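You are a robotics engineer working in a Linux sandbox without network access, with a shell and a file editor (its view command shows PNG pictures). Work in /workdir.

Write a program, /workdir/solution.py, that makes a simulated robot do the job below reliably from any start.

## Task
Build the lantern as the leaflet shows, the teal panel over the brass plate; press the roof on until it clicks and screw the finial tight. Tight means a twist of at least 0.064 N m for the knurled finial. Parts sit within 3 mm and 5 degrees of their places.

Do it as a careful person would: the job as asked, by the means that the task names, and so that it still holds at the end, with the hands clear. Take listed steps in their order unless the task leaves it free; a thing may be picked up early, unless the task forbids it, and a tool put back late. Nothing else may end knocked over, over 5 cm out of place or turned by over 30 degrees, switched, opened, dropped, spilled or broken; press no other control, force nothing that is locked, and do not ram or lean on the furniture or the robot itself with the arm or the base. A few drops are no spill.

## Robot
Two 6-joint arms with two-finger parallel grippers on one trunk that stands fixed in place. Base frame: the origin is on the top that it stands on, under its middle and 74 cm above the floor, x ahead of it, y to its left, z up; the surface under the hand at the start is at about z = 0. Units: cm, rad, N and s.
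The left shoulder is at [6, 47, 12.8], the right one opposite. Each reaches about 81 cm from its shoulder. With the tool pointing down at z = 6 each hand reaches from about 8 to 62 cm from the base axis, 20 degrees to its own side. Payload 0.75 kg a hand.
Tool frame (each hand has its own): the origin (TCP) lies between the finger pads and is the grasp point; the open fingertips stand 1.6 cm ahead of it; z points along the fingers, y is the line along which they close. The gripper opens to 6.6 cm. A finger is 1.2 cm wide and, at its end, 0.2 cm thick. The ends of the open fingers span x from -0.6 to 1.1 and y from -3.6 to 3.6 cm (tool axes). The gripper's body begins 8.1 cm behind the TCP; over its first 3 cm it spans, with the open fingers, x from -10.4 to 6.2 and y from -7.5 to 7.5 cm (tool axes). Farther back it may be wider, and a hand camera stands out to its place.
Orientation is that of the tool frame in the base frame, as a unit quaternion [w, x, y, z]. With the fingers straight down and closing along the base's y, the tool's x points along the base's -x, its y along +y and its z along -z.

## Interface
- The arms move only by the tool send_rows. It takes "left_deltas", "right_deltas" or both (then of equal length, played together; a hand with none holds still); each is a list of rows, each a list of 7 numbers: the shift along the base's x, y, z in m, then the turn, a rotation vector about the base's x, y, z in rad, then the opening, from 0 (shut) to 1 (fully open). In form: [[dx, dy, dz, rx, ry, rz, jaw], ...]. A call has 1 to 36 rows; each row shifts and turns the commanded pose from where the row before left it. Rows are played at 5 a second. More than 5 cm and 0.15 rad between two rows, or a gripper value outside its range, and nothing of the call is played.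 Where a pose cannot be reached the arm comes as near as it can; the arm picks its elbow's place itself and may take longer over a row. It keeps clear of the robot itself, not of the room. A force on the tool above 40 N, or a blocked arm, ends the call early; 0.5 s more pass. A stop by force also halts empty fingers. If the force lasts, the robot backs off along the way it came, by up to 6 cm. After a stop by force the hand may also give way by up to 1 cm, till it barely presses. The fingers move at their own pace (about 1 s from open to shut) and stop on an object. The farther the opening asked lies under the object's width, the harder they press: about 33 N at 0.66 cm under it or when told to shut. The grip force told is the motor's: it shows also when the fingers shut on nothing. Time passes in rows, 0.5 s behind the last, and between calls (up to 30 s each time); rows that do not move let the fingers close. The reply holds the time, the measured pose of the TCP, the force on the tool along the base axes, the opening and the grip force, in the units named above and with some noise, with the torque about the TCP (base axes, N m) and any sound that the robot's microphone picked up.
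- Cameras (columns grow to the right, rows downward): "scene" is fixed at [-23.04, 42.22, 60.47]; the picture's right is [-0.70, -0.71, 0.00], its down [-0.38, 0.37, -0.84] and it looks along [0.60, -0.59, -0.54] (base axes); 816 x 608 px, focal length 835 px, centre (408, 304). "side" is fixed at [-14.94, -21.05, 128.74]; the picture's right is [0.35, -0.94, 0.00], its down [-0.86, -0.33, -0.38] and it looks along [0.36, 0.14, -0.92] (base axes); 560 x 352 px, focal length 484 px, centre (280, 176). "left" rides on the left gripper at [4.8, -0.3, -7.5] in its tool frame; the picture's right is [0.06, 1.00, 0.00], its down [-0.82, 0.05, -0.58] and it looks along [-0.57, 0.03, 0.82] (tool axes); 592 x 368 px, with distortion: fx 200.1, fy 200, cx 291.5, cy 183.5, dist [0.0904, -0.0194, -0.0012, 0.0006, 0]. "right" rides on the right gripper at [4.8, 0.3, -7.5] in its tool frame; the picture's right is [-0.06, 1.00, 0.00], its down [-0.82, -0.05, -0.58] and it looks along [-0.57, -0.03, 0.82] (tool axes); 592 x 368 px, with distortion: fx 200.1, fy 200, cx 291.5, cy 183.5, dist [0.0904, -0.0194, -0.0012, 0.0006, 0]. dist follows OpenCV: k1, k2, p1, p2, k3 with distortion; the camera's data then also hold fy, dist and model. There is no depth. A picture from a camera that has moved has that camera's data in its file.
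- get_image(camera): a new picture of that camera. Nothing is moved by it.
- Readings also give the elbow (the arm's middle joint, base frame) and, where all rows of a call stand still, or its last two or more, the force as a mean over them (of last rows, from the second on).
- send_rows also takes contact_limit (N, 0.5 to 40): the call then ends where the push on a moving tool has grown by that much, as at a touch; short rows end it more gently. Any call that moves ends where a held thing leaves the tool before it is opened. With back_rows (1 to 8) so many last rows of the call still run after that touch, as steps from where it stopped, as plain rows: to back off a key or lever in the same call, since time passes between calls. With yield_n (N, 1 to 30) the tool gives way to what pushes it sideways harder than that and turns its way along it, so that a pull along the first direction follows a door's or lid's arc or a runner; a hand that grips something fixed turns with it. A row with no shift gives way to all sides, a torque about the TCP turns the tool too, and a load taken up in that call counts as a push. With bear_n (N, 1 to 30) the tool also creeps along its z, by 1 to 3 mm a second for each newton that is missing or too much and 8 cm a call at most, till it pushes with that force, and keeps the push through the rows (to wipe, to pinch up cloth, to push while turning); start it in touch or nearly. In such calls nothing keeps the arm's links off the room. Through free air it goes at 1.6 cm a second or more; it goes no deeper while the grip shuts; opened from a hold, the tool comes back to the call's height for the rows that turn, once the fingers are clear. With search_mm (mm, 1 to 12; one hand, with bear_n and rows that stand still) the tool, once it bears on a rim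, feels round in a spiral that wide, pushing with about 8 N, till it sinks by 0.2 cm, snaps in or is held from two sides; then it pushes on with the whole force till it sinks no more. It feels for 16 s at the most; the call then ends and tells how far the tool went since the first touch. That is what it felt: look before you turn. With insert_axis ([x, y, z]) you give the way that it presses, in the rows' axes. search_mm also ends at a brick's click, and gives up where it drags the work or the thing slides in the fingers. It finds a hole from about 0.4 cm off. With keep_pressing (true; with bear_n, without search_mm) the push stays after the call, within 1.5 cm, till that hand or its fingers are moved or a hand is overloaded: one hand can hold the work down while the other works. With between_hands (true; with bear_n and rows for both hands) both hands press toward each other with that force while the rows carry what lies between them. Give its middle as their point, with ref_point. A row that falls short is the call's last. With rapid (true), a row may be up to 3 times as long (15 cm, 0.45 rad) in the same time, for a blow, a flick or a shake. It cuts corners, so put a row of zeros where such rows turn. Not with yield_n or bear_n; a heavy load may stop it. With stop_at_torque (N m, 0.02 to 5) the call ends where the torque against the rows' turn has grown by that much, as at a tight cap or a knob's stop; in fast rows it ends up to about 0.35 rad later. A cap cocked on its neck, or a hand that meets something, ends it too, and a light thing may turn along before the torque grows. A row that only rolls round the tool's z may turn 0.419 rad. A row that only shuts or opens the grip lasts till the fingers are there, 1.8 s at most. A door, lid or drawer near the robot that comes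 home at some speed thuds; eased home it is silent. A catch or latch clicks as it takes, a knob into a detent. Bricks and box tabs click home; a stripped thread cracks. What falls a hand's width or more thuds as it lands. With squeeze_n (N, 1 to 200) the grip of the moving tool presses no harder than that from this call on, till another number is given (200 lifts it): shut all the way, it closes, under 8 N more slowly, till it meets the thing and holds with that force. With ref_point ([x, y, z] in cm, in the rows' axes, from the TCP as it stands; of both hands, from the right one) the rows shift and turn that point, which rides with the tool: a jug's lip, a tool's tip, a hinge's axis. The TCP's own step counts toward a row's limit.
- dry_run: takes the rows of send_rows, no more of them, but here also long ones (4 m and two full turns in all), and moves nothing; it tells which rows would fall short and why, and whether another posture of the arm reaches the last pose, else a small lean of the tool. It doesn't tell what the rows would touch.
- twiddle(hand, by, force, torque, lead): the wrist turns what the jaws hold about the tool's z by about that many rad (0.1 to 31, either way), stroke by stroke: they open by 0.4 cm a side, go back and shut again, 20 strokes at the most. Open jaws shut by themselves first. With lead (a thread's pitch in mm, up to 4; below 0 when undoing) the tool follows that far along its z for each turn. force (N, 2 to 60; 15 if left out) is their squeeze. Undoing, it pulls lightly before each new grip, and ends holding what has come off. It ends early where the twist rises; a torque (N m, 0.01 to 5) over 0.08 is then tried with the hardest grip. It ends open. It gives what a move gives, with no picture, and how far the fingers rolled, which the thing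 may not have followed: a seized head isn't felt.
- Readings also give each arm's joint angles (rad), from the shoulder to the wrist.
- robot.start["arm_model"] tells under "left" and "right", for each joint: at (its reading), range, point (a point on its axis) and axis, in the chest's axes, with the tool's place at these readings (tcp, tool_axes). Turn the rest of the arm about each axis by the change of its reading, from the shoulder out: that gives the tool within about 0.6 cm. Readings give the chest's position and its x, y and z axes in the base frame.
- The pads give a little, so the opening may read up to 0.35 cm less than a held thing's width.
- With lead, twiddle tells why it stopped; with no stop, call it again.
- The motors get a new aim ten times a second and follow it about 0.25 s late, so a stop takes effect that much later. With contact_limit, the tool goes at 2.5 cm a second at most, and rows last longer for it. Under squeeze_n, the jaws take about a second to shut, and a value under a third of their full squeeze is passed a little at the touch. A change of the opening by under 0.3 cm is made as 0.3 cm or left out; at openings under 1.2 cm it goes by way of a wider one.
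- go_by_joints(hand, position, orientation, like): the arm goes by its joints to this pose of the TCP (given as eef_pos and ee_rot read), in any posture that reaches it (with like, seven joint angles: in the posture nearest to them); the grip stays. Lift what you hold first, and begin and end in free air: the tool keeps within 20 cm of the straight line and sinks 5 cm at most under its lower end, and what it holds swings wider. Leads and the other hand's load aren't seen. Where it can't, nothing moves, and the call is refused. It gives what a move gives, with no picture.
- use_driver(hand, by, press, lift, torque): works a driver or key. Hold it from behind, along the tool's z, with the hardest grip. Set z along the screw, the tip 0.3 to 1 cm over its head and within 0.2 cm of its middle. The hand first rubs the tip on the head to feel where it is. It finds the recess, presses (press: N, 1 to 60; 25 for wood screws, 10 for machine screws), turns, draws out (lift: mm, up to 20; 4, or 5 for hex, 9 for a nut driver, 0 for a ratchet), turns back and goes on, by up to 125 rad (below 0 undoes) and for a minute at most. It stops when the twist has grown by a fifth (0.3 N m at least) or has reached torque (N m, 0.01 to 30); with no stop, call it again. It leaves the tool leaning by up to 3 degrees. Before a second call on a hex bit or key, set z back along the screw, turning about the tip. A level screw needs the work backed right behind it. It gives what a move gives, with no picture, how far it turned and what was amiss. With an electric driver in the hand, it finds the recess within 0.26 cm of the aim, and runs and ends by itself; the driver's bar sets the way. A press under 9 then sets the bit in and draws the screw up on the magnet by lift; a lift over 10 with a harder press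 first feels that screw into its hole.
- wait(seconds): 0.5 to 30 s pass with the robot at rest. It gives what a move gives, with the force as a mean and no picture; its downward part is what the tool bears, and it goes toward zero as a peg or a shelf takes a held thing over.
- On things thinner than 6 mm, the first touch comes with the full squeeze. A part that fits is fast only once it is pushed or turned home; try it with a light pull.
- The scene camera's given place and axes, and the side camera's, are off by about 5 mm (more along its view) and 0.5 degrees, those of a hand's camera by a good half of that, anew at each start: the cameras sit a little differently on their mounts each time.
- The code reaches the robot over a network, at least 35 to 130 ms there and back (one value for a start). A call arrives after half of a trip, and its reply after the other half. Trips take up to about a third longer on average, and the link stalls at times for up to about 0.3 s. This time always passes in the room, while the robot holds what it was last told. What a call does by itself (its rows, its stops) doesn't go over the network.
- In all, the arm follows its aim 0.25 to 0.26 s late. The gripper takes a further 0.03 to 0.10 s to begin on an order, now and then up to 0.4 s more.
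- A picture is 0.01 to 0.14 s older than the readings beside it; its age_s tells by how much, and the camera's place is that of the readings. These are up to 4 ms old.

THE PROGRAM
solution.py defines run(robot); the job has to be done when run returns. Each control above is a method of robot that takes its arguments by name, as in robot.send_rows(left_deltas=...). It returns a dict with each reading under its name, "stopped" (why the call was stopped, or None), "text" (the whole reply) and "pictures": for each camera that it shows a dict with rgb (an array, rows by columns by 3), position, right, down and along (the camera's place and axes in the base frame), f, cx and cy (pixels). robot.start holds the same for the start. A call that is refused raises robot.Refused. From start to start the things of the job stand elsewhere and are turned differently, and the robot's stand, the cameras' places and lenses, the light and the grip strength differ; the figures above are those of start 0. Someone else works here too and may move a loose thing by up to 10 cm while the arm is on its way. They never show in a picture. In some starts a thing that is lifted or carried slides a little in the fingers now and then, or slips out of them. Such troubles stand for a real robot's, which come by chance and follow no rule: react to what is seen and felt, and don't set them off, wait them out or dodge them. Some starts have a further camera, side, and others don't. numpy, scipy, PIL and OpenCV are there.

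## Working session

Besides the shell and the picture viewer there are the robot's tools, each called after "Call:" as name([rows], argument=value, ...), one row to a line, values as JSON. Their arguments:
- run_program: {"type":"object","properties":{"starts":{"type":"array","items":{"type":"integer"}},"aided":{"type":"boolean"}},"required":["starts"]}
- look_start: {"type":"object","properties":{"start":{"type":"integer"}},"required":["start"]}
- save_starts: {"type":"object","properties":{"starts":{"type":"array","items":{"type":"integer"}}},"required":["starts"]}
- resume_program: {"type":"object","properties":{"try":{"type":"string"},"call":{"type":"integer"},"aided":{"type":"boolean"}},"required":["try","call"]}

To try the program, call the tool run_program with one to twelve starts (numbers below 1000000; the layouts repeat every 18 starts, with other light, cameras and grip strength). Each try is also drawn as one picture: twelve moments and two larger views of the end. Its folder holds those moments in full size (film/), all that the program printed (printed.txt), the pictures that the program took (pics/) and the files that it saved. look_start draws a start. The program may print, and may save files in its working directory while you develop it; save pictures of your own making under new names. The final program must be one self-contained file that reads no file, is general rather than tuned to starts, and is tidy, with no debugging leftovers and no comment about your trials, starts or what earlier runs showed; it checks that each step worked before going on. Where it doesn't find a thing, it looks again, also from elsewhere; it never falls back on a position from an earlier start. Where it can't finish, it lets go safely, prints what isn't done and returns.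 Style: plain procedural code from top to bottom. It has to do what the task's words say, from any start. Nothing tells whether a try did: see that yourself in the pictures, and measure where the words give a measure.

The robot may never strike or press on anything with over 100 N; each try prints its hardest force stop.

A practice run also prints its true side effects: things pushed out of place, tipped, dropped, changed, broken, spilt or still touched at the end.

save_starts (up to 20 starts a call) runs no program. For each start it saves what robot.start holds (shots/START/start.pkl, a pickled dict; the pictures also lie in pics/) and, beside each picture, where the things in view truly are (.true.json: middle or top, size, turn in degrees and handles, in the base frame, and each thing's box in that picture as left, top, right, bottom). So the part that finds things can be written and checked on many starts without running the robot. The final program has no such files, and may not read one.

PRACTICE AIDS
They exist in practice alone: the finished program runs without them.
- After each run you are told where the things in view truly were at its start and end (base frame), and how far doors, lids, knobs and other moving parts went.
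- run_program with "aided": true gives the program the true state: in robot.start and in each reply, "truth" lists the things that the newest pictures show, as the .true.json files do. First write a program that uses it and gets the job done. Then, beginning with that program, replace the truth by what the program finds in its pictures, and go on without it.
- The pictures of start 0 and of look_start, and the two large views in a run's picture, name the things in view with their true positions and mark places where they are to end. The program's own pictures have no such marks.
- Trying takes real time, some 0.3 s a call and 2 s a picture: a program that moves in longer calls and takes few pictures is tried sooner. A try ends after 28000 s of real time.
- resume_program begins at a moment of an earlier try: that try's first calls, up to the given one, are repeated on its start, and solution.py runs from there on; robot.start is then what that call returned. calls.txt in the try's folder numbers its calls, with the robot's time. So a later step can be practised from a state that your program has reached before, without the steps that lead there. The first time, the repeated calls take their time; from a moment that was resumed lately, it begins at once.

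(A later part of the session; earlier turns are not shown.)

```bash
cd /workdir && cat dev/p1_geo.py dev/p2_arm.py
```

```text
import cv2
import numpy as np
from scipy.linalg import block_diag
from scipy.ndimage import gaussian_filter1d
from scipy.spatial import ConvexHull
from scipy.spatial.transform import Rotation

inv = np.linalg.inv
norm = np.linalg.norm


class Trouble(Exception):
    """A step that can't be finished."""


class Slipped(Trouble):
    """The held part has left the fingers."""


class Astray(Trouble):
    """A place isn't where the hand sees or reaches it."""


# ---------------------------------------------------------------- poses (4 x 4, cm)

def pose(position=(0, 0, 0), rotation=np.eye(3)):
    T = np.eye(4)
    T[:3, :3], T[:3, 3] = rotation, position
    return T


def shift(x=0.0, y=0.0, z=0.0):
    return pose((x, y, z))


def turn(x=0.0, y=0.0, z=0.0):
    """A pure turn by a rotation vector in degrees."""
    return pose(rotation=Rotation.from_rotvec([x, y, z], degrees=True).as_matrix())


def step(d):
    """The pose of a shift d[:3] and a rotation vector d[3:6]."""
    return pose(d[:3], Rotation.from_rotvec(d[3:6]).as_matrix())


def gap(A, B):
    """Shift and rotation vector from A to B, in A's axes."""
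    D = inv(A) @ B
    return np.r_[D[:3, 3], Rotation.from_matrix(D[:3, :3]).as_rotvec()]


def world_gap(A, B):
    """Shift and rotation vector from A to B, in the base's axes."""
    return np.r_[B[:3, 3] - A[:3, 3], Rotation.from_matrix(B[:3, :3] @ A[:3, :3].T).as_rotvec()]


def apply(T, points):
    return np.asarray(points, float) @ T[:3, :3].T + T[:3, 3]


def unit(v):
    return v / np.maximum(norm(v, axis=-1, keepdims=True), 1e-9)


def wrap(angle, period=360.0):
    return (angle + period / 2) % period - period / 2


def lies(T):
    return abs(T[2, 2]) < 0.6


def yaw_of(T):
    """The turn about the vertical, which a tilt toward the pose's own x doesn't change; of one that lies, its z's."""
    return np.degrees(np.arctan2(T[1, 2], T[0, 2]) if lies(T) else np.arctan2(-T[0, 1], T[1, 1]))


def tilt_of(T):
    return np.degrees(np.arccos(np.clip(T[2, 2], -1, 1)))


def upright(x, y, z, yaw=0.0):
    return shift(x, y, z) @ turn(z=yaw)


def raised(T, height):
    return shift(z=height) @ T


def pointing_down(x, y, z, yaw=0.0):
    """A tool pose with the fingers straight down; at yaw 0 its camera looks away from the robot."""
    return upright(x, y, z, yaw) @ turn(y=180)


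# ---------------------------------------------------------------- the arms

JOINTS = [0, 1, 3, 4, 5, 6]
SLACK = np.array([2.0, 8.0, 8.0, 2.0, 3.3, 2.3]) / 1000    # how far each joint trails its aim, rad
FULL_OPENING = 6.6
NOW = {}        # the robot and its latest readings
ARM = {}        # for each hand: its kinematics, calibration and load


def set_up_arms(robot):
    NOW.clear()
    NOW.update(robot=robot, reading=robot.start, heard="")
    chest = pose(robot.start["chest position"], Rotation.from_matrix(np.array(robot.start["chest axes"]).T).as_matrix())
    for hand in ("left", "right"):
        model = robot.start["arm_model"][hand]
        ARM[hand] = dict(
            at=np.array(model["at"])[JOINTS], range=np.array(model["range"])[JOINTS],
            points=apply(chest, np.array(model["point"])[JOINTS]),
            axes=unit(np.array(model["axis"])[JOINTS] @ chest[:3, :3].T),
            tool=chest @ pose(model["tcp"], Rotation.from_matrix(np.array(model["tool_axes"]).T).as_matrix()),
            offset=np.zeros(6), lag=np.zeros(6), opening=FULL_OPENING, load=None)


def forward(hand, q):
    """The tool's pose at the joint angles q, and its Jacobian."""
    arm, T, axes, points = ARM[hand], np.eye(4), [], []
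    for axis, point, angle in zip(arm["axes"], arm["points"], q - arm["at"]):
        axes.append(T[:3, :3] @ axis)
        points.append(apply(T, point))
        R = cv2.Rodrigues(axis * angle)[0]
        T = T @ pose(point - R @ point, R)
    T = T @ arm["tool"]
    return T, np.vstack([np.cross(axes, T[:3, 3] - np.array(points)).T, np.transpose(axes)])


def inverse(hand, goal, q):
    """The joint angles near q that put the tool at goal, or None."""
    q = q.copy()
    for _ in range(40):
        T, jacobian = forward(hand, q)
        error = world_gap(T, goal)
        if abs(error).max() < 1e-4:
            return q
        change = np.linalg.lstsq(jacobian, error, rcond=None)[0]
        q += change * min(1.0, 0.3 / max(abs(change[:5]).max(), 1e-9))
    return None


def joints(hand):
    """The true joint angles: the readings with the offsets that the pictures have shown."""
    return np.array(NOW["reading"][hand + "_joint angles"])[JOINTS] + ARM[hand]["offset"]


def tool(hand):
    return forward(hand, joints(hand))[0]


def posture(hand, goal):
    """The joint angles for goal if it is well within the arm's reach, else None."""
    arm, seed = ARM[hand], joints(hand)
    if goal[2, 2] > -0.3:       # the fingers lie level and point away from the shoulder
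        seed[1:] = 0.3, 1.9, 0.0, -0.63, 0.0
    else:
        seed[1:5] = 0.2, 1.2, 0.0, 1.7
        seed[5] += np.sign(arm["axes"][5][2]) * np.radians(wrap(yaw_of(goal) - yaw_of(forward(hand, seed)[0])))
    q = inverse(hand, goal, seed)
    if q is None:
        return None
    q[5] = wrap(q[5], 2 * np.pi)
    read = q - arm["offset"]
    inside = (read > arm["range"][:, 0] + 0.08).all() and (read < arm["range"][:, 1] - 0.08).all()
    return q if inside and q[2] > 0.3 else None


def send(hand, steps, **options):
    """Play rows of [shift in cm, rotation vector] with the hand's present opening."""
    jaw = min(1.0, ARM[hand]["opening"] / FULL_OPENING)
    rows = [[*(float(v) / 100 for v in s[:3]), *(float(v) for v in s[3:]), jaw] for s in steps]
    for first in range(0, len(rows), 36):
        NOW["reading"] = NOW["robot"].send_rows(**{hand + "_deltas": rows[first:first + 36]}, **options)
        NOW["heard"] += NOW["reading"].get("heard") or ""
        if NOW["reading"]["stopped"]:
            break
    if ARM[hand]["load"] and not holding(hand):
        raise Slipped(f"the {ARM[hand]['load']} slipped out of the fingers")
    return NOW["reading"]["stopped"]


def softness(hand, q):
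    """How far each joint's aim has to lie above it to bear the arm, and how far ahead of it to turn it (rad)."""
    levers = forward(hand, q)[1][2] / 50
    return np.array([0, 0.025, 0.009, 0, 0, 0]) * levers, SLACK + np.array([0, 0.011, 0, 0, 0, 0]) * abs(levers)


def move(hand, *goals, pace=3.0, free=True):
    """Go through the goals in straight lines, at most pace cm a row. Gives the reason of a stop, or None.

    Each joint is aimed ahead by its slack while it turns, and eased back at the end. Where the way isn't free,
    what a joint falls short by is kept as its lag, which the next move takes back.
    """
    arm, path = ARM[hand], [joints(hand)]
    for goal in goals:
        first, last = path[-1], posture(hand, goal)
        if last is None:
            raise Astray(f"the {hand} arm doesn't reach {np.round(goal[:3, 3], 1)}")
        start = forward(hand, first)[0]
        way = goal[:3, 3] - start[:3, 3]
        angle = max(norm(world_gap(start, goal)[3:]), abs(last[5] - first[5]) - abs(last[0] - first[0]))
        count = int(np.ceil(max(norm(way) / pace, angle / min(0.1, pace / 12), 1)))
        for s in np.arange(1, count + 1) / count:
            q = first + s * (last - first)
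            straight = inverse(hand, pose(start[:3, 3] + s * way, forward(hand, q)[0][:3, :3]), q)
            path.append(q if straight is None else straight)
    sag, slack = softness(hand, path[0])
    aims, lead, anchor = [path[0] + sag + arm["lag"]], np.zeros(6), path[0]
    for q in path[1:]:
        sag, slack = softness(hand, q)
        moving = abs(q - anchor) > 0.0005 + slack / 20
        lead, anchor = np.where(moving, np.sign(q - anchor), lead), np.where(moving, q, anchor)
        if len(aims) == 1:
            aims.append(path[0] + sag + lead * slack)
        aims.append(q + sag + lead * slack)
    aims += [aims[-1], path[-1] + sag]
    poses = [forward(hand, q - arm["offset"])[0] for q in aims]
    steps = []
    for A, B in zip(poses, poses[1:]):
        whole = world_gap(A, B)
        parts = int(max(norm(whole[:3]) / 4.9, norm(whole[3:]) / 0.148)) + 1
        steps += [whole / parts] * parts
    stopped = send(hand, steps)
    arm["lag"] = (path[-1] - joints(hand)) * (not stopped)
    if free:
        arm["lag"] = np.where(abs(joints(hand) - path[0]) > 0.0025, 0, np.clip(arm["lag"], -slack, slack))
    return stopped


def settle(hand, goal, within=0.08, tries=4, pace=3.0):
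    """Go to goal and correct what the readings show to be left."""
    for _ in range(tries):
        stopped = move(hand, goal, pace=pace)
        error = world_gap(tool(hand), goal)
        if stopped or (norm(error[:2]) < within and abs(error[2]) < 2 * within and norm(error[3:]) < within / 10):
            break
    return stopped


def set_opening(hand, opening, squeeze=200):
    ARM[hand]["opening"] = opening
    send(hand, [np.zeros(6)] * 2, squeeze_n=squeeze)


def roll(hand, angle, rate=0.145, **options):
    """Roll the tool about its own z, by the wrist alone; clockwise from above where the angle is positive."""
    q = joints(hand)
    axis = forward(hand, q - ARM[hand]["offset"] + softness(hand, q)[0])[0][:3, 2]
    count = int(abs(angle) / rate) + 1
    return send(hand, [np.r_[0, 0, 0, axis * angle / count]] * count, **options)


def ease_off(hand, force):
    """Take back the depth to which the aim has crept in bearing down with this force."""
    send(hand, [np.r_[0, 0, 0.2 + 0.04 * force, 0, 0, 0]] * 2)
```

```bash
cd /workdir && cat dev/p6_handle.py
```

```text
# ---------------------------------------------------------------- finding, taking and carrying

SIDE = {"left": 1, "right": -1}
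LOOKOUTS = [(33, 24), (23, 21), (42, 24), (35, 33), (28, 13), (38, 14), (28, 3), (18, 3), (18, 12)]     # none folds the elbow back
WORK_PLACE = np.array([16.5, 0.0])
HANDING_PLACE = np.array([27.0, -6.0])                      # on the taking hand's side
SIDE_PLACE = np.array([11.5, 12.0])                         # where the frame waits while a part beside it is picked up
SPARE_PLACES = np.array([(14.0, 15.0), (13.0, 21.0)])       # on the bare table, on the hand's own side
TIPPED, STEEPEST = 26, 52       # degrees: a round part rocks upright from the one, and the hand may lean by the other
WIDTH = {"frame": 1.3, "candle": 3.65, "roof": 2.05, "finial": 2.05, **dict.fromkeys(PANELS, 0.2)}     # as read in the grip
OPENING = {"frame": 3.2, "candle": 6.0, "roof": 4.4, "finial": 4.4, **dict.fromkeys(PANELS, 2.4)}      # to come with


def other(hand):
    return "left" if hand == "right" else "right"


def travel(hand, goal):
    """Go to goal over everything that stands on the table."""
    arm, here = ARM[hand], tool(hand)
    hanging = apply(arm["grip"], SHAPES[arm["load"]][0]["corners"])[:, 2].max() if arm["load"] else 0
    clear = max([POST_TOP] + [body["corners"][:, 2].max() for body in surroundings(arm["load"])]) + max(TIP, hanging) + 2.7
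    over = [raised(T, clear - T[2, 3]) for T in (here, goal) if T[2, 3] < clear - 0.3]
    if move(hand, *(over if norm((goal - here)[:2, 3]) > 1.5 else []), goal, pace=4.0):
        raise Trouble(f"the {hand} arm was stopped on its way")


def park(hand):
    if SIDE[hand] * tool(hand)[1, 3] < 24:
        travel(hand, pointing_down(33, 30 * SIDE[hand], 24, -60 * SIDE[hand]))


def reached(hand, goals, headroom):
    """The goals that the hand reaches, also from above."""
    return [T for T in goals if all(posture(hand, raised(T, up)) is not None for up in (0, headroom))]


def nearest_in_yaw(goals, yaw):
    return min(goals, key=lambda T: round(abs(wrap(yaw_of(T) - yaw))))


def spot_from_above(hand, name):
    """Look straight down at a fallen part: seen aslant, one that lies looks like one that stands."""
    view = pointing_down(*LOOSE.pop(name)[:2, 3], 19, -70 * SIDE[hand])
    if posture(hand, view) is None:
        return False
    travel(hand, view)
    return spot(hand, take_picture(hand), name) is not None


def look_around(hand, name, height=24, yaw=-90):
    """Look for a part from one lookout after another, the nearest to where it was last seen first."""
    views = [pointing_down(x, y * SIDE[hand], height, yaw * SIDE[hand]) for x, y in LOOKOUTS]
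    if name in LOOSE:
        last = LOOSE.pop(name) if name != "frame" else LOOSE[name]
        views.sort(key=lambda T: norm((T - last)[:2, 3]))
    elif name == "frame":
        views.sort(key=lambda T: abs(T[1, 3]))
    park(other(hand))
    if not ARM[hand]["load"]:
        ARM[hand]["opening"] = FULL_OPENING
    for view in views:
        if posture(hand, view) is not None:
            travel(hand, view)
            picture = take_picture(hand)
            for part in PANELS if name in PANELS else ():
                if part != name and part not in LOOSE and part not in FITTED:
                    spot(hand, picture, part)
            if spot(hand, picture, name) is not None and (name not in FALLEN or spot_from_above(hand, name)):
                return True
    return False


def find(name, hand):
    """Find a part, with this hand first; a second round looks from lower down and in another direction."""
    if not any(look_around(seeker, name, *view) for seeker in (hand, other(hand)) for view in ((24, -90), (19, -50))):
        raise Trouble(f"the {name} isn't to be found")


def hand_for(name):
    """The hand on the part's side, unless that is loaded."""
    hand = "left" if LOOSE[name][1, 3] > 0 else "right"
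    return other(hand) if ARM[hand]["load"] else hand


def handles(name):
    """The parts by which a thing is held: the frame by its roof or its panels, once those are in."""
    if name == "frame" and "roof" in FITTED:
        return ["roof"]
    return [part for part in PANELS if name == "frame" and part in FITTED] or [name]


def grasps_across(name, T):
    """Grasps of a part that lies at T: a panel by its edges, a round part best with the hand leaning toward its top."""
    along, beyond = {"candle": (2.5, 1.0), "finial": (0.62, 0.7)}.get(name, (2.5, 0.4))
    leans = [(0, 0), (0, 180)]
    if name not in PANELS:
        leans = [(LYING[name] - TIPPED - STEEPEST, 0), (0, 0), (-25, 0), (0, 180), (25, 180)]
    middle = upright(*apply(T, (0, 0, along)), yaw_of(T))
    if name in PANELS:
        middle = T @ shift(z=along) @ turn(z=-90 * np.sign(T[2, 1])) @ turn(y=-90)
    return [inv(T) @ middle @ turn(y=lean) @ pointing_down(0, 0, TIP - beyond, yaw) @ shift(x=-PAD) for lean, yaw in leans]


def grasps(name):
    """Tool poses, in the part's own frame, by which it can be held."""
    pads = shift(x=-PAD)
    if name not in handles(name):
        return [FITTED[part] @ G for part in handles(name) for G in grasps(part)]
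    if name == "frame":
        return [upright(3.3 * x, 3.3 * y, 0) @ pointing_down(0, 0, 8.6, yaw) @ pads
                for x in (-1, 1) for y in (-1, 1) for yaw in (0, 90, 180, 270)]
    if name in LYING and name in LOOSE and lies(LOOSE[name]):
        return grasps_across(name, LOOSE[name])
    if name in PANELS:
        return [pointing_down(0, 0, PANEL_HEIGHT - 1.2, yaw) @ pads for yaw in (0, 180)]
    if name == "roof":
        return [pointing_down(0, 0, 3.0 + TIP, yaw) @ pads for yaw in (0, 90, 180, 270)]
    straight = [turn(z=yaw - yaw_of(LOOSE[name])) for yaw in (0, 45, -45, 90, -90)]
    if name == "candle":
        return [T @ pointing_down(0, 0, 4.5) @ pads for T in straight]
    return [T @ pointing_down(0, 0, 0.2 + TIP) @ shift(x=-0.1) for T in straight]


def crowding(name, goal):
    """How many points of other parts the open gripper would take in at this pose."""
    points = apply(inv(goal), np.vstack([body["points"] for body in surroundings(name)]))
    gripper = [GRIPPER_BODY] + fingers(jaws_for(name)[0], 0, 9.7)
    return sum(((points @ body["planes"][:, :3].T + body["planes"][:, 3]).max(1) < 0.4).sum() for body in gripper)


def choose_grasp(hand, name):
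    """The best grasp of the part for this hand, in the part's frame, or None."""
    T = LOOSE[name]
    goals = reached(hand, [T @ G for G in grasps(name)], 4)
    if not goals:
        return None
    costs = [norm(goal[:3, 3] - ARM[hand]["points"][0]) if name == "frame" else crowding(name, goal) for goal in goals]
    goals = [goal for goal, cost in zip(goals, costs) if cost < min(costs) + 1]
    return inv(T) @ nearest_in_yaw(goals, yaw_of(T) if lies(T) else -90 * SIDE[hand] if name in PANELS else 0)


def jaws_for(name):
    """The opening with which to come to a part, the width that is read on it, and the squeeze that it takes."""
    if name in PANELS and lies(LOOSE[name]):
        return FULL_OPENING, PANEL_WIDTH - 0.05, 15
    return OPENING[handles(name)[0]], WIDTH[handles(name)[0]], 200


def holding(hand):
    """Whether the fingers are as far apart as they should be on the held part."""
    return abs(NOW["reading"][hand + "_width"] - ARM[hand]["width"]) < 0.17


def holder_of(name):
    return next((hand for hand in ARM if ARM[hand]["load"] == name), None)


def line_up(hand, name, grasp):
    """Bring the open hand over the grasp by sight. Gives the part's pose as the hand sees it, or None if it has gone."""
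    height = {"frame": 3.8, "finial": 3.6, "candle": 4.4, "roof": 3.0}.get(handles(name)[0], 4.1)
    travel(hand, raised(LOOSE[name] @ grasp @ shift(y=3.5 if name in PANELS and not lies(LOOSE[name]) else 0), height + 1))
    for turns in range(5):
        picture = take_picture(hand)
        seen = follow(hand, picture, name)
        if seen is None:
            spot(hand, picture, name)
            return None
        error = world_gap(tool(hand), raised(seen @ grasp, height))
        if turns and norm(error[:2]) < 0.15 and abs(error[2]) < 0.5 and norm(error[3:]) < 0.03:
            return seen
        move(hand, raised(seen @ grasp, height))
    return seen


def grip_from(hand, name, T, grasp):
    """The pose in the tool's frame of a part at T, once the fingers have shut from where they are and centred it."""
    off = gap(tool(hand) @ PINCH, T @ grasp @ PINCH) * [1, 0, 1, 0, 1, name == "roof"]
    return PINCH @ step(off) @ inv(PINCH) @ inv(grasp)


def grip_part(hand, name):
    """Go to a part and shut the fingers on it; tells whether they hold it."""
    arm, grasp = ARM[hand], choose_grasp(hand, name)
    if grasp is None:
        raise Trouble(f"the {name} is out of reach")
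    arm["opening"], arm["width"], squeeze = jaws_for(name)
    opening, seen = arm["opening"], line_up(hand, name, grasp)
    if seen is None:
        return False
    settle(hand, seen @ grasp, within=0.1, tries=2, pace=1.5)
    off = gap(tool(hand), seen @ grasp)
    if norm(off[:3]) < 0.5:
        grip = grip_from(hand, name, seen, grasp)
        set_opening(hand, 0, squeeze)
        print(name, 'off', off[:3].round(2), 'width', NOW["reading"][hand + "_width"])
        if holding(hand):
            arm.update(load=name, gripped=grip, grip=grip)
            return True
    let_go(hand, opening)
    return False


def take(name, seeker, taker=None):
    """Find a part, with the seeking hand first, and grip it with the taker or the hand on its side. Gives that hand."""
    for attempt in range(8):
        if name not in LOOSE or attempt % 2:
            find(name, seeker)
        hand = taker or hand_for(name)
        park(other(hand))
        if grip_part(hand, name):
            return hand
    raise Trouble(f"the {name} can't be gripped")


def let_go(hand, opening, rise=4.5):
    """Open the fingers and draw them up."""
    ARM[hand]["load"] = None
    if abs(ARM[hand]["lag"]).max() > 0.008:
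        move(hand, tool(hand))
    set_opening(hand, opening)
    move(hand, raised(tool(hand), rise), pace=1.5)


def carry(hand, *places, pace, free=True):
    """Move the held part through the places."""
    move(hand, *(T @ inv(ARM[hand]["grip"]) for T in places), pace=pace, free=free)


def spare_place(hand):
    """The spare place on the hand's side that lies farthest from the loose parts."""
    return max(SPARE_PLACES * (1, SIDE[hand]), key=lambda place: min(norm(T[:2, 3] - place) for T in LOOSE.values()))


def stand_aside(hand):
    """Carry the held part to a free place and lower it onto the table there."""
    place = upright(*spare_place(hand), 0, yaw_of(tool(hand) @ ARM[hand]["grip"]) - yaw_of(tool(hand)) - 90 * SIDE[hand])
    travel(hand, raised(place, 2) @ inv(ARM[hand]["grip"]))
    carry(hand, raised(place, -0.3), pace=0.6, free=False)


def turn_upright(hand):
    """Set down a part that was taken lying, tipped so far toward its foot that it rocks upright.

    Where the grasp doesn't allow that, it is laid down, to be taken better from a free place.
    """
    arm, name = ARM[hand], ARM[hand]["load"]
    place = upright(*spare_place(hand), 0, -40 * SIDE[hand])
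    flat, tipped = (place @ resting(name, tilt) @ inv(arm["grip"]) for tilt in (LYING[name], TIPPED))
    goal = tipped if name not in PANELS and tilt_of(tipped @ turn(y=180)) < STEEPEST + 8 else flat
    travel(hand, raised(flat, 3))
    move(hand, raised(goal, 2.5))
    move(hand, goal, pace=0.6)
    print('  tipped', world_gap(goal, tool(hand)).round(2), tilt_of(goal @ turn(y=180)))
    take_picture(hand)
    let_go(hand, OPENING[name], 6)
    move(hand, raised(flat, 8))
    note_place(name, place)
    find(name, hand)


def hand_over(hand):
    """Hold up a panel that was taken flat, and let the other hand take it by its top. Gives that hand."""
    arm, name, taker = ARM[hand], ARM[hand]["load"], other(hand)
    x, y = HANDING_PLACE * (1, SIDE[hand])
    level = upright(x, y, 19, np.degrees(np.arctan2(*((x, y) - arm["points"][0, :2])[::-1]))) @ turn(y=90)
    down = raised(level @ shift(z=-14) @ turn(y=90), -2)
    travel(hand, down)
    move(hand, level)
    settle(hand, level, within=0.3, tries=2)
    for _ in range(3):
        note_place(name, tool(hand) @ arm["grip"])
        DOUBT[SLOT[name], SLOT[name]] = spread(0.5, 0.5, 0.5, 2.5, 2.5)
        if grip_part(taker, name):
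            del LOOSE[name]
            arm["load"] = None
            set_opening(hand, FULL_OPENING)
            move(hand, level @ shift(z=-6), pace=1.5)
            move(hand, down)
            park(hand)
            square_panel(taker)
            return taker
    raise Trouble(f"the {name} panel can't be handed over")


def square_panel(hand):
    """Stand the held panel on the table between loose fingers, so that it rights itself, and grip it anew."""
    arm, name = ARM[hand], ARM[hand]["load"]
    grasp = min(grasps(name), key=lambda G: norm(gap(inv(arm["grip"]), G)[3:]))
    stand_aside(hand)
    for _ in range(3):
        held = tool(hand) @ arm["grip"]
        standing = upright(*held[:2, 3], 0, yaw_of(held))
        arm["load"] = None
        set_opening(hand, 1.3)
        settle(hand, standing @ grasp, within=0.15, tries=2, pace=0.8)
        set_opening(hand, 0)
        grip = grip_from(hand, name, standing, grasp)
        arm.update(load=name, gripped=grip, grip=grip)
        slip = panel_slip(hand, take_picture(hand), SHIFTS)
        arm["gripped"] = arm["grip"] = PINCH @ slip @ inv(PINCH) @ grip
        print('  squared', slip[:3, 3].round(2), arm["grip"][:3, 3].round(2), 'believed', apply(tool(hand) @ arm["grip"], (0, 0, 3.95)), [(t['centre'], t['tilt']) for t in LOG[-1]['r'].get('truth', []) if name in t['name']])
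        if abs(slip[0, 3]) < 0.3:
            break
```

```bash
cd /workdir && cat dev/p7_job.py
```

```text
# ---------------------------------------------------------------- the leaflet's steps

LIGHT_GRIP = 2.0        # N: a panel can swivel in it, and so follows its grooves without pushing the frame about
STROKE = 5.0            # rad that the wrist turns the finial between two grips
THREAD = 0.65           # how high the finial stands over the roof's collar when it is just set on


def look_at_frame(hand, away):
    """Look at the frame from the hand's own side. Gives the picture and the frame's pose in it, or None."""
    park(other(hand))
    x, y = LOOSE["frame"][:2, 3]
    ARM[hand]["opening"] = FULL_OPENING
    travel(hand, pointing_down(x, y + SIDE[hand] * away, 13, -90 * SIDE[hand]))
    picture = take_picture(hand)
    return picture, see(hand, picture, "frame")


def set_frame(place=WORK_PLACE, taker=None):
    """Stand the frame on a place, with a corner toward the robot. Held by a panel, it is slid there."""
    lift = 0.3 if handles("frame")[0] in PANELS else 2.8
    for _ in range(4):
        hand = take("frame", hand_for("frame") if "frame" in LOOSE else "right", taker)
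        start, opening = tool(hand) @ ARM[hand]["grip"], OPENING[handles("frame")[0]]
        goal = upright(*place, 0, yaw_of(start) + wrap(45 - yaw_of(start), 90))
        down = goal @ inv(ARM[hand]["grip"])
        try:
            move(hand, raised(tool(hand), lift), pace=1.0)
            move(hand, raised(down, lift), pace=min(2.0, 3 * lift))
            settle(hand, down, within=0.15, tries=2, pace=0.8)
        except Slipped as slip:
            print(slip)
        held = tool(hand) @ ARM[hand]["grip"]
        let_go(hand, opening)
        note_place("frame", upright(*held[:2, 3], 0, yaw_of(held)))
        if look_at_frame(hand, 11)[1] is None:
            find("frame", hand)
        print('frame at', LOOSE["frame"][:3, 3].round(2), yaw_of(LOOSE["frame"]).round(1))
        if frame_is_at(place):
            return hand
    raise Trouble("the frame can't be set in its place")


def frame_is_at(place):
    return norm(LOOSE["frame"][:2, 3] - place) < 1.3 and abs(wrap(yaw_of(LOOSE["frame"]) - 45, 90)) < 15


def fetch_frame(hand):
    """Find the frame with this free hand, and set it back if it has been moved to where the hand reaches it."""
    find("frame", hand)
    print('frame found at', LOOSE["frame"][:3, 3].round(2), yaw_of(LOOSE["frame"]).round(1))
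    if not frame_is_at(WORK_PLACE) and choose_grasp(hand, "frame") is not None:
        set_frame()


def plate_scores(picture, frame):
    """For each side of the base that faces the camera: how much yellower and brighter its middle is than its ends."""
    scores = {}
    for side in range(4):
        T = frame @ turn(z=90 * side) @ shift(0, -4.5, 0.75)
        middle, ends = (apply(T, [(x, 0, z) for x in xs for z in (-0.1, 0.1)]) for xs in ((-1, -0.5, 0, 0.5, 1), (-3, -2.4, 2.4, 3)))
        pixels = project(picture, np.vstack([middle, ends]))
        if apply(inv(T), picture["pose"][:3, 3])[1] < -3 and sample(picture["clear"], pixels).min() > 0.99:
            yellow = -sample(picture["tones"], pixels)[:, 1]
            scores[side] = np.median(yellow[:len(middle)]) - np.median(yellow[len(middle):])
    return scores


def find_plate(hand):
    """Look at the frame's base from the sides. Gives the turn from the frame's -y side to the one with the brass plate."""
    for hand, away in [(h, away) for away in (11, 15, 7) for h in (hand, other(hand))]:
        picture, seen = look_at_frame(hand, away)
        scores = {} if seen is None else plate_scores(picture, seen)
        if scores and max(scores.values()) > 0.1:
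            return turn(z=90 * max(scores, key=scores.get))
    raise Trouble("the brass plate isn't to be seen")


def see_frame(hand, picture):
    """The frame's pose as the hand sees it; where this picture doesn't show it, it is looked for."""
    frame = see(hand, picture, "frame")
    if frame is None:
        print('frame lost')
        if ARM[hand]["load"]:
            raise Astray("the frame isn't where it was")
        here = inv(LOOSE["frame"]) @ tool(hand)
        if not look_around(hand, "frame"):
            raise Trouble("the frame isn't to be found")
        travel(hand, LOOSE["frame"] @ here)
    return LOOSE["frame"] if frame is None else frame


def hover(hand, place, within, looks=6):
    """Bring the held part to a place over the frame by sight. Gives the frame's pose as the hand sees it."""
    for turns in range(looks):
        picture = take_picture(hand)
        held = see_load(hand, picture)
        frame = see_frame(hand, picture)
        error = gap(frame @ place, tool(hand) @ ARM[hand]["grip"])
        if turns == looks - 1 or (norm(error[:2] / within) < 1 and abs(error[2]) < 0.25 and norm(error[3:]) < 0.025):
            print('  hover', turns, held, error[:3].round(2), 'grip', ARM[hand]["grip"][:3, 3].round(2), tr(ARM[hand]["load"]))
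            return frame
        carry(hand, frame @ place, pace=1.5)


def lower(hand, *places, pace=0.4, point=(0, 0, 0)):
    """Move the held part through places where it may meet something. Gives how far a point of it ends off the last one."""
    carry(hand, *places, pace=pace, free=False)
    if ARM[hand]["load"] not in PANELS or places[-1][2, 3] > POST_TOP - 0.5:    # deeper down, the posts hide a panel's ends
        see_load(hand, take_picture(hand))
    off = apply(tool(hand) @ ARM[hand]["grip"] - places[-1], point) @ places[-1][:3, :3]
    print('  lower', off.round(2), tr(ARM[hand]["load"]))
    return off


def choose_seat(hand, seats, headroom, yaw=0.0):
    frame, grip = LOOSE["frame"], ARM[hand]["grip"]
    goals = reached(hand, [frame @ seat @ inv(grip) for seat in seats], headroom)
    if not goals:
        raise Astray("the frame is out of reach")
    return inv(frame) @ nearest_in_yaw(goals, yaw) @ grip


def leave(hand, seat, opening, rise):
    """Let go of the held part and tell whether it is then seen on its seat; where it isn't, it is gripped again."""
    arm, name = ARM[hand], ARM[hand]["load"]
    FITTED[name] = seat
    let_go(hand, opening, rise)
    for _ in range(2):
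        picture = take_picture(hand)
        frame = see_frame(hand, picture)
        off = see_seat(hand, picture, name, frame)
        print('  left', name, None if off is None else off.round(2), np.round(NOW["share"], 2), tr(name))
        if off is not None and abs(off).max() < 0.28:
            return True
        move(hand, raised(frame @ seat @ inv(arm["gripped"]), rise + 1.5))
    del FITTED[name]
    settle(hand, frame @ seat @ inv(arm["gripped"]), within=0.15, tries=2, pace=1.0)
    set_opening(hand, 0)
    arm.update(load=name, grip=arm["gripped"])
    return False


def fit_candle(hand):
    own = yaw_of(tool(hand) @ ARM[hand]["grip"]) - yaw_of(tool(hand))
    seat = choose_seat(hand, [upright(0, 0, FLOOR, yaw + own) for yaw in (0, 90, 180, 270)], 10, 20)
    travel(hand, LOOSE["frame"] @ raised(seat, 9.5) @ inv(ARM[hand]["grip"]))
    frame = hover(hand, raised(seat, 9.2), 0.3)
    for _ in range(8):
        carry(hand, frame @ raised(seat, 0.9), pace=1.5)
        frame = hover(hand, raised(seat, 0.9), 0.12)
        if lower(hand, frame @ seat)[2] < 0.35 and leave(hand, seat, 5.0, 8):
            return
    raise Trouble("the candle doesn't go into its ring")


def runs_free(hand, place):
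    """Whether the panel, loosely held at this place, is in both grooves: then it follows a firm push."""
    for depth in (2, 3.5):
        set_opening(hand, 0)
        lag = lower(hand, raised(place, -depth), pace=0.6)[2]
        if lag > 1.4:
            break
        set_opening(hand, 0, LIGHT_GRIP)
        if lag < 0.7:
            return True
    set_opening(hand, 0)
    return False


def fit_panel(hand, side):
    """Slide the held panel down the grooves; it leans at first, so that one corner enters after the other."""
    arm = ARM[hand]
    seat = choose_seat(hand, [side @ upright(0, -GROOVE, FLOOR, yaw) for yaw in (0, 180)], 9)
    near = np.sign(arm["grip"][0, 0])       # which end of the panel is under the camera
    corner = np.array([near * PANEL_WIDTH / 2, 0, 0])

    def leaning(lean, inward, depth):
        return seat @ shift(-near * inward, 0, POST_TOP - FLOOR - depth) @ pose(corner) @ turn(y=near * lean) @ pose(-corner)

    for _ in range(12):
        travel(hand, LOOSE["frame"] @ leaning(8, 0.12, -1.0) @ inv(arm["grip"]))
        frame = hover(hand, leaning(8, 0.12, -0.5), (0.17, 0.08))
        if abs(slip_of(hand)[4]) < 0.17 and slip_of(hand)[2] < 1.0:
            off = lower(hand, frame @ leaning(8, 0.12, 0.2), frame @ leaning(8, 0.03, 0.55), point=corner)
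            if off[2] > 0.38 or near * off[0] < -0.24:
                # leave the groove by its open side: drawn straight up, a corner can lock in it and lift the frame
                carry(hand, frame @ leaning(8, 0.8, 0.3), frame @ leaning(8, 0.7, -0.7), pace=0.5)
                continue
            set_opening(hand, 0, LIGHT_GRIP)
            way_in = [frame @ leaning(*stage) for stage in ((7, -0.25, 0.65), (0, -0.35, 0.9), (-2, -0.25, 2))]
            carry(hand, *way_in, pace=0.4, free=False)
            if runs_free(hand, way_in[-1]):
                for deeper in (0.15, 0.6, 0.6):
                    carry(hand, frame @ leaning(-1, -0.12, POST_TOP - FLOOR + deeper), pace=0.8, free=False)
                    if leave(hand, seat, 1.8, 4.5):
                        return
            bottom = apply(tool(hand) @ arm["grip"], SHAPES[arm["load"]][0]["corners"])[:, 2].min()
            move(hand, raised(tool(hand), POST_TOP + 1.5 - bottom), pace=0.8)
            see_load(hand, take_picture(hand))
        square_panel(hand)
    raise Trouble(f"the {arm['load']} panel doesn't go into its grooves")


def fit_roof(hand):
    """Set the held roof on the posts and press it until it clicks. It hides the frame, so that is sighted from beside it."""
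    seat = choose_seat(hand, [upright(0, 0, POST_TOP - 0.6, yaw) for yaw in (0, 90, 180, 270)], 3, 20)
    for _ in range(4):
        aside = shift(*(LOOSE["frame"] @ seat @ inv(ARM[hand]["grip"]))[:3, 1] * 11)
        aside[:3, 3] *= np.sign(aside[1, 3]) * SIDE[hand]
        place = inv(LOOSE["frame"]) @ aside @ LOOSE["frame"] @ raised(seat, 2.2)
        travel(hand, LOOSE["frame"] @ place @ inv(ARM[hand]["grip"]))
        frame = hover(hand, place, 0.5)
        carry(hand, frame @ raised(seat, 2.2), pace=2.0)
        settle(hand, frame @ raised(seat, 1.2) @ inv(ARM[hand]["grip"]))
        NOW["heard"] = ""
        if lower(hand, frame @ seat)[2] < 0.5:
            for force in (20, 26, 30, 33):
                send(hand, [np.zeros(6)] * 10, bear_n=force)
                if NOW["heard"]:
                    break
            print('  pressed', force, NOW["heard"])
            ease_off(hand, force)
        if "snap" in NOW["heard"] or "click" in NOW["heard"]:
            FITTED["roof"] = seat
            return let_go(hand, 4.0)
        move(hand, raised(tool(hand), 2), pace=0.8)
    raise Trouble("the roof doesn't click home")


def wind_back(hand, q):
    """The roll that takes the wrist from the joint angles q to the beginning of a stroke."""
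    return np.sign(ARM[hand]["axes"][5][2]) * q[5] - STROKE / 2


def over_stud(hand, frame, height):
    """The tool's pose on the lantern's axis, with the wrist wound back for a stroke."""
    goal = pointing_down(*frame[:2, 3], frame[2, 3] + height)
    if posture(hand, goal) is None:
        raise Astray("the lantern is out of reach")
    return goal @ turn(z=np.degrees(wind_back(hand, posture(hand, goal))))


def fit_finial(hand):
    """Set the held finial on the stud, give it a first stroke and grip it anew."""
    bottom = FITTED["roof"][2, 3] + COLLAR_TOP + THREAD
    held = over_stud(hand, LOOSE["frame"], bottom + 2) @ ARM[hand]["grip"]
    seat = upright(0, 0, bottom, yaw_of(inv(LOOSE["frame"]) @ held))
    travel(hand, LOOSE["frame"] @ raised(seat, 1.5) @ inv(ARM[hand]["grip"]))
    for _ in range(8):
        frame = hover(hand, raised(seat, 0.85), 0.08)
        if lower(hand, frame @ raised(seat, -0.1), pace=0.25)[2] < 0.27:
            FITTED["finial"] = seat
            ARM[hand]["load"] = None
            roll(hand, STROKE, bear_n=4)
            ease_off(hand, 4)
            return regrip_finial(hand)
        move(hand, raised(tool(hand), 0.8), pace=0.8)
    raise Trouble("the finial doesn't go onto its stud")


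def regrip_finial(hand):
    """Open, wind the wrist back and grip the finial anew by sight."""
    set_opening(hand, 3.8)
    roll(hand, wind_back(hand, joints(hand)), 0.4)
    for turns in range(5):
        picture = take_picture(hand)
        frame = follow(hand, picture, "frame", turned=8)
        frame = see_frame(hand, picture) if frame is None else frame
        off = see_seat(hand, picture, "finial", frame)
        if off is not None:
            FITTED["finial"] = raised(FITTED["finial"], off[2])
        goal = over_stud(hand, frame, FITTED["finial"][2, 3] + 0.75 + TIP) @ shift(x=-0.05)
        error = world_gap(tool(hand), goal)
        if turns == 4 or (norm(error[:2]) < 0.15 and abs(error[2]) < 0.25):
            break
        move(hand, goal)
    print('  regrip', turns, 'z %.2f' % FITTED["finial"][2, 3], np.round(NOW["share"], 2), tr('finial'))
    set_opening(hand, 0)
    if NOW["reading"][hand + "_width"] < 0.3:
        del FITTED["finial"]
        ARM[hand]["load"] = "finial"
        raise Slipped("the finial has fallen off its stud")


def tighten_finial(hand):
    """Turn the finial stroke by stroke till the twist rises; then try it with a fresh grip and a short turn."""
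    stopped = None
    for _ in range(20):
        left, trying = FITTED["finial"][2, 3] - FITTED["roof"][2, 3] - COLLAR_TOP, stopped
        before = joints(hand)[5]
        if trying:
            stopped = roll(hand, 0.5, 0.04, bear_n=9, stop_at_torque=0.12)
        else:
            stopped = roll(hand, STROKE, bear_n=6, stop_at_torque=0.1)
        r = NOW["reading"]
        print('  stroke %.2f' % (joints(hand)[5] - before), 'M', r[hand + "_moment"][2], 'w', r[hand + "_width"], 'z %.2f' % tool(hand)[2, 3], 'left %.2f' % left)
        if not stopped:
            ease_off(hand, 9 if trying else 6)
        elif trying and left < 0.25:
            return let_go(hand, 4.4)
        regrip_finial(hand)
    raise Trouble("the finial doesn't come tight")


def pick_up(name):
    """Take a part and lift it; one that lies on its side is turned upright first. Gives the hand that holds it."""
    for _ in range(4):
        hand = take(name, "left" if name in PANELS else "right")
        place = LOOSE.pop(name)
        move(hand, raised(tool(hand), 2.5), pace=0.8)
        if not lies(place):
            return hand
        if name in PANELS and ARM[hand]["grip"][0, 2] < 0:      # its top points away from the hand's camera
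            return hand_over(hand)
        turn_upright(hand)
    raise Trouble(f"the {name} can't be turned upright")


def recover(hand, name):
    """Find a part that has slid out of its grip, and make room to take it. If it's caught by its top, set it down first."""
    arm, width = ARM[hand], NOW["reading"][hand + "_width"]
    FALLEN.add(name)
    if width > 0.35:
        top = max(body["corners"][:, 2].max() for body in SHAPES[name])
        arm.update(width=width, grip=inv(pointing_down(-PAD, 0, top - 1.2 + TIP)))
        stand_aside(hand)
    note_place(name, tool(hand) @ arm["grip"])
    let_go(hand, OPENING[name], 2)
    find(name, hand)
    hand = hand_for(name)
    grasp = choose_grasp(hand, name)
    print('  fallen', LOOSE[name][:3, 3].round(2), tilt_of(LOOSE[name]), yaw_of(LOOSE[name]), None if grasp is None else crowding(name, LOOSE[name] @ grasp))
    if grasp is not None and crowding(name, LOOSE[name] @ grasp) and norm((LOOSE[name] - LOOSE["frame"])[:2, 3]) < 20:
        set_frame(SIDE_PLACE * (1, -SIDE[hand]), other(hand))
        find(name, hand)


def build_in(name, fit_part, *arguments):
    """Take a part and fit it. Where it slips, it is taken again; where the frame is astray, that is fetched back."""
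    for _ in range(8):
        hand = holder_of(name)
        try:
            if hand and holding(hand):
                fetch_frame(other(hand))
            else:
                if hand:
                    recover(hand, name)
                hand = pick_up(name)
            fit_part(hand, *arguments)
            return hand
        except (Astray, Slipped) as trouble:
            print(trouble)
    raise Trouble(f"the {name} can't be brought to the frame")


def clear_hands():
    """Set down what the hands still hold, open them and draw them back."""
    for hand, arm in ARM.items():
        try:
            if arm["load"]:
                stand_aside(hand)
        except (Trouble, NOW["robot"].Refused) as trouble:
            print(f"The {arm['load']} isn't set down: {trouble}.")
        try:
            if arm["opening"] == 0:
                let_go(hand, OPENING[arm["load"] or "finial"])
            park(hand)
        except (Trouble, NOW["robot"].Refused) as trouble:
            print(f"The {hand} hand isn't drawn back: {trouble}.")


def run(robot):
    set_up_arms(robot)
    start_tracking()
    try:
        for hand in ARM:
            see(hand, hand_picture(hand, robot.start["pictures"][hand]), "frame")
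        front = find_plate(set_frame())
        build_in("candle", fit_candle)
        for n, name in enumerate(PANELS):
            build_in(name, fit_panel, front @ turn(z=90 * n))
        build_in("roof", fit_roof)
        tighten_finial(build_in("finial", fit_finial))
        _print("The lantern is built.")
    except (Trouble, robot.Refused) as trouble:
        missing = [f"fitting the {name}" for name in ("candle", *PANELS, "roof", "finial") if name not in FITTED]
        _print(f"Stopped: {trouble}. Not done: {', '.join(missing + ['tightening the finial'])}.")
    clear_hands()
```

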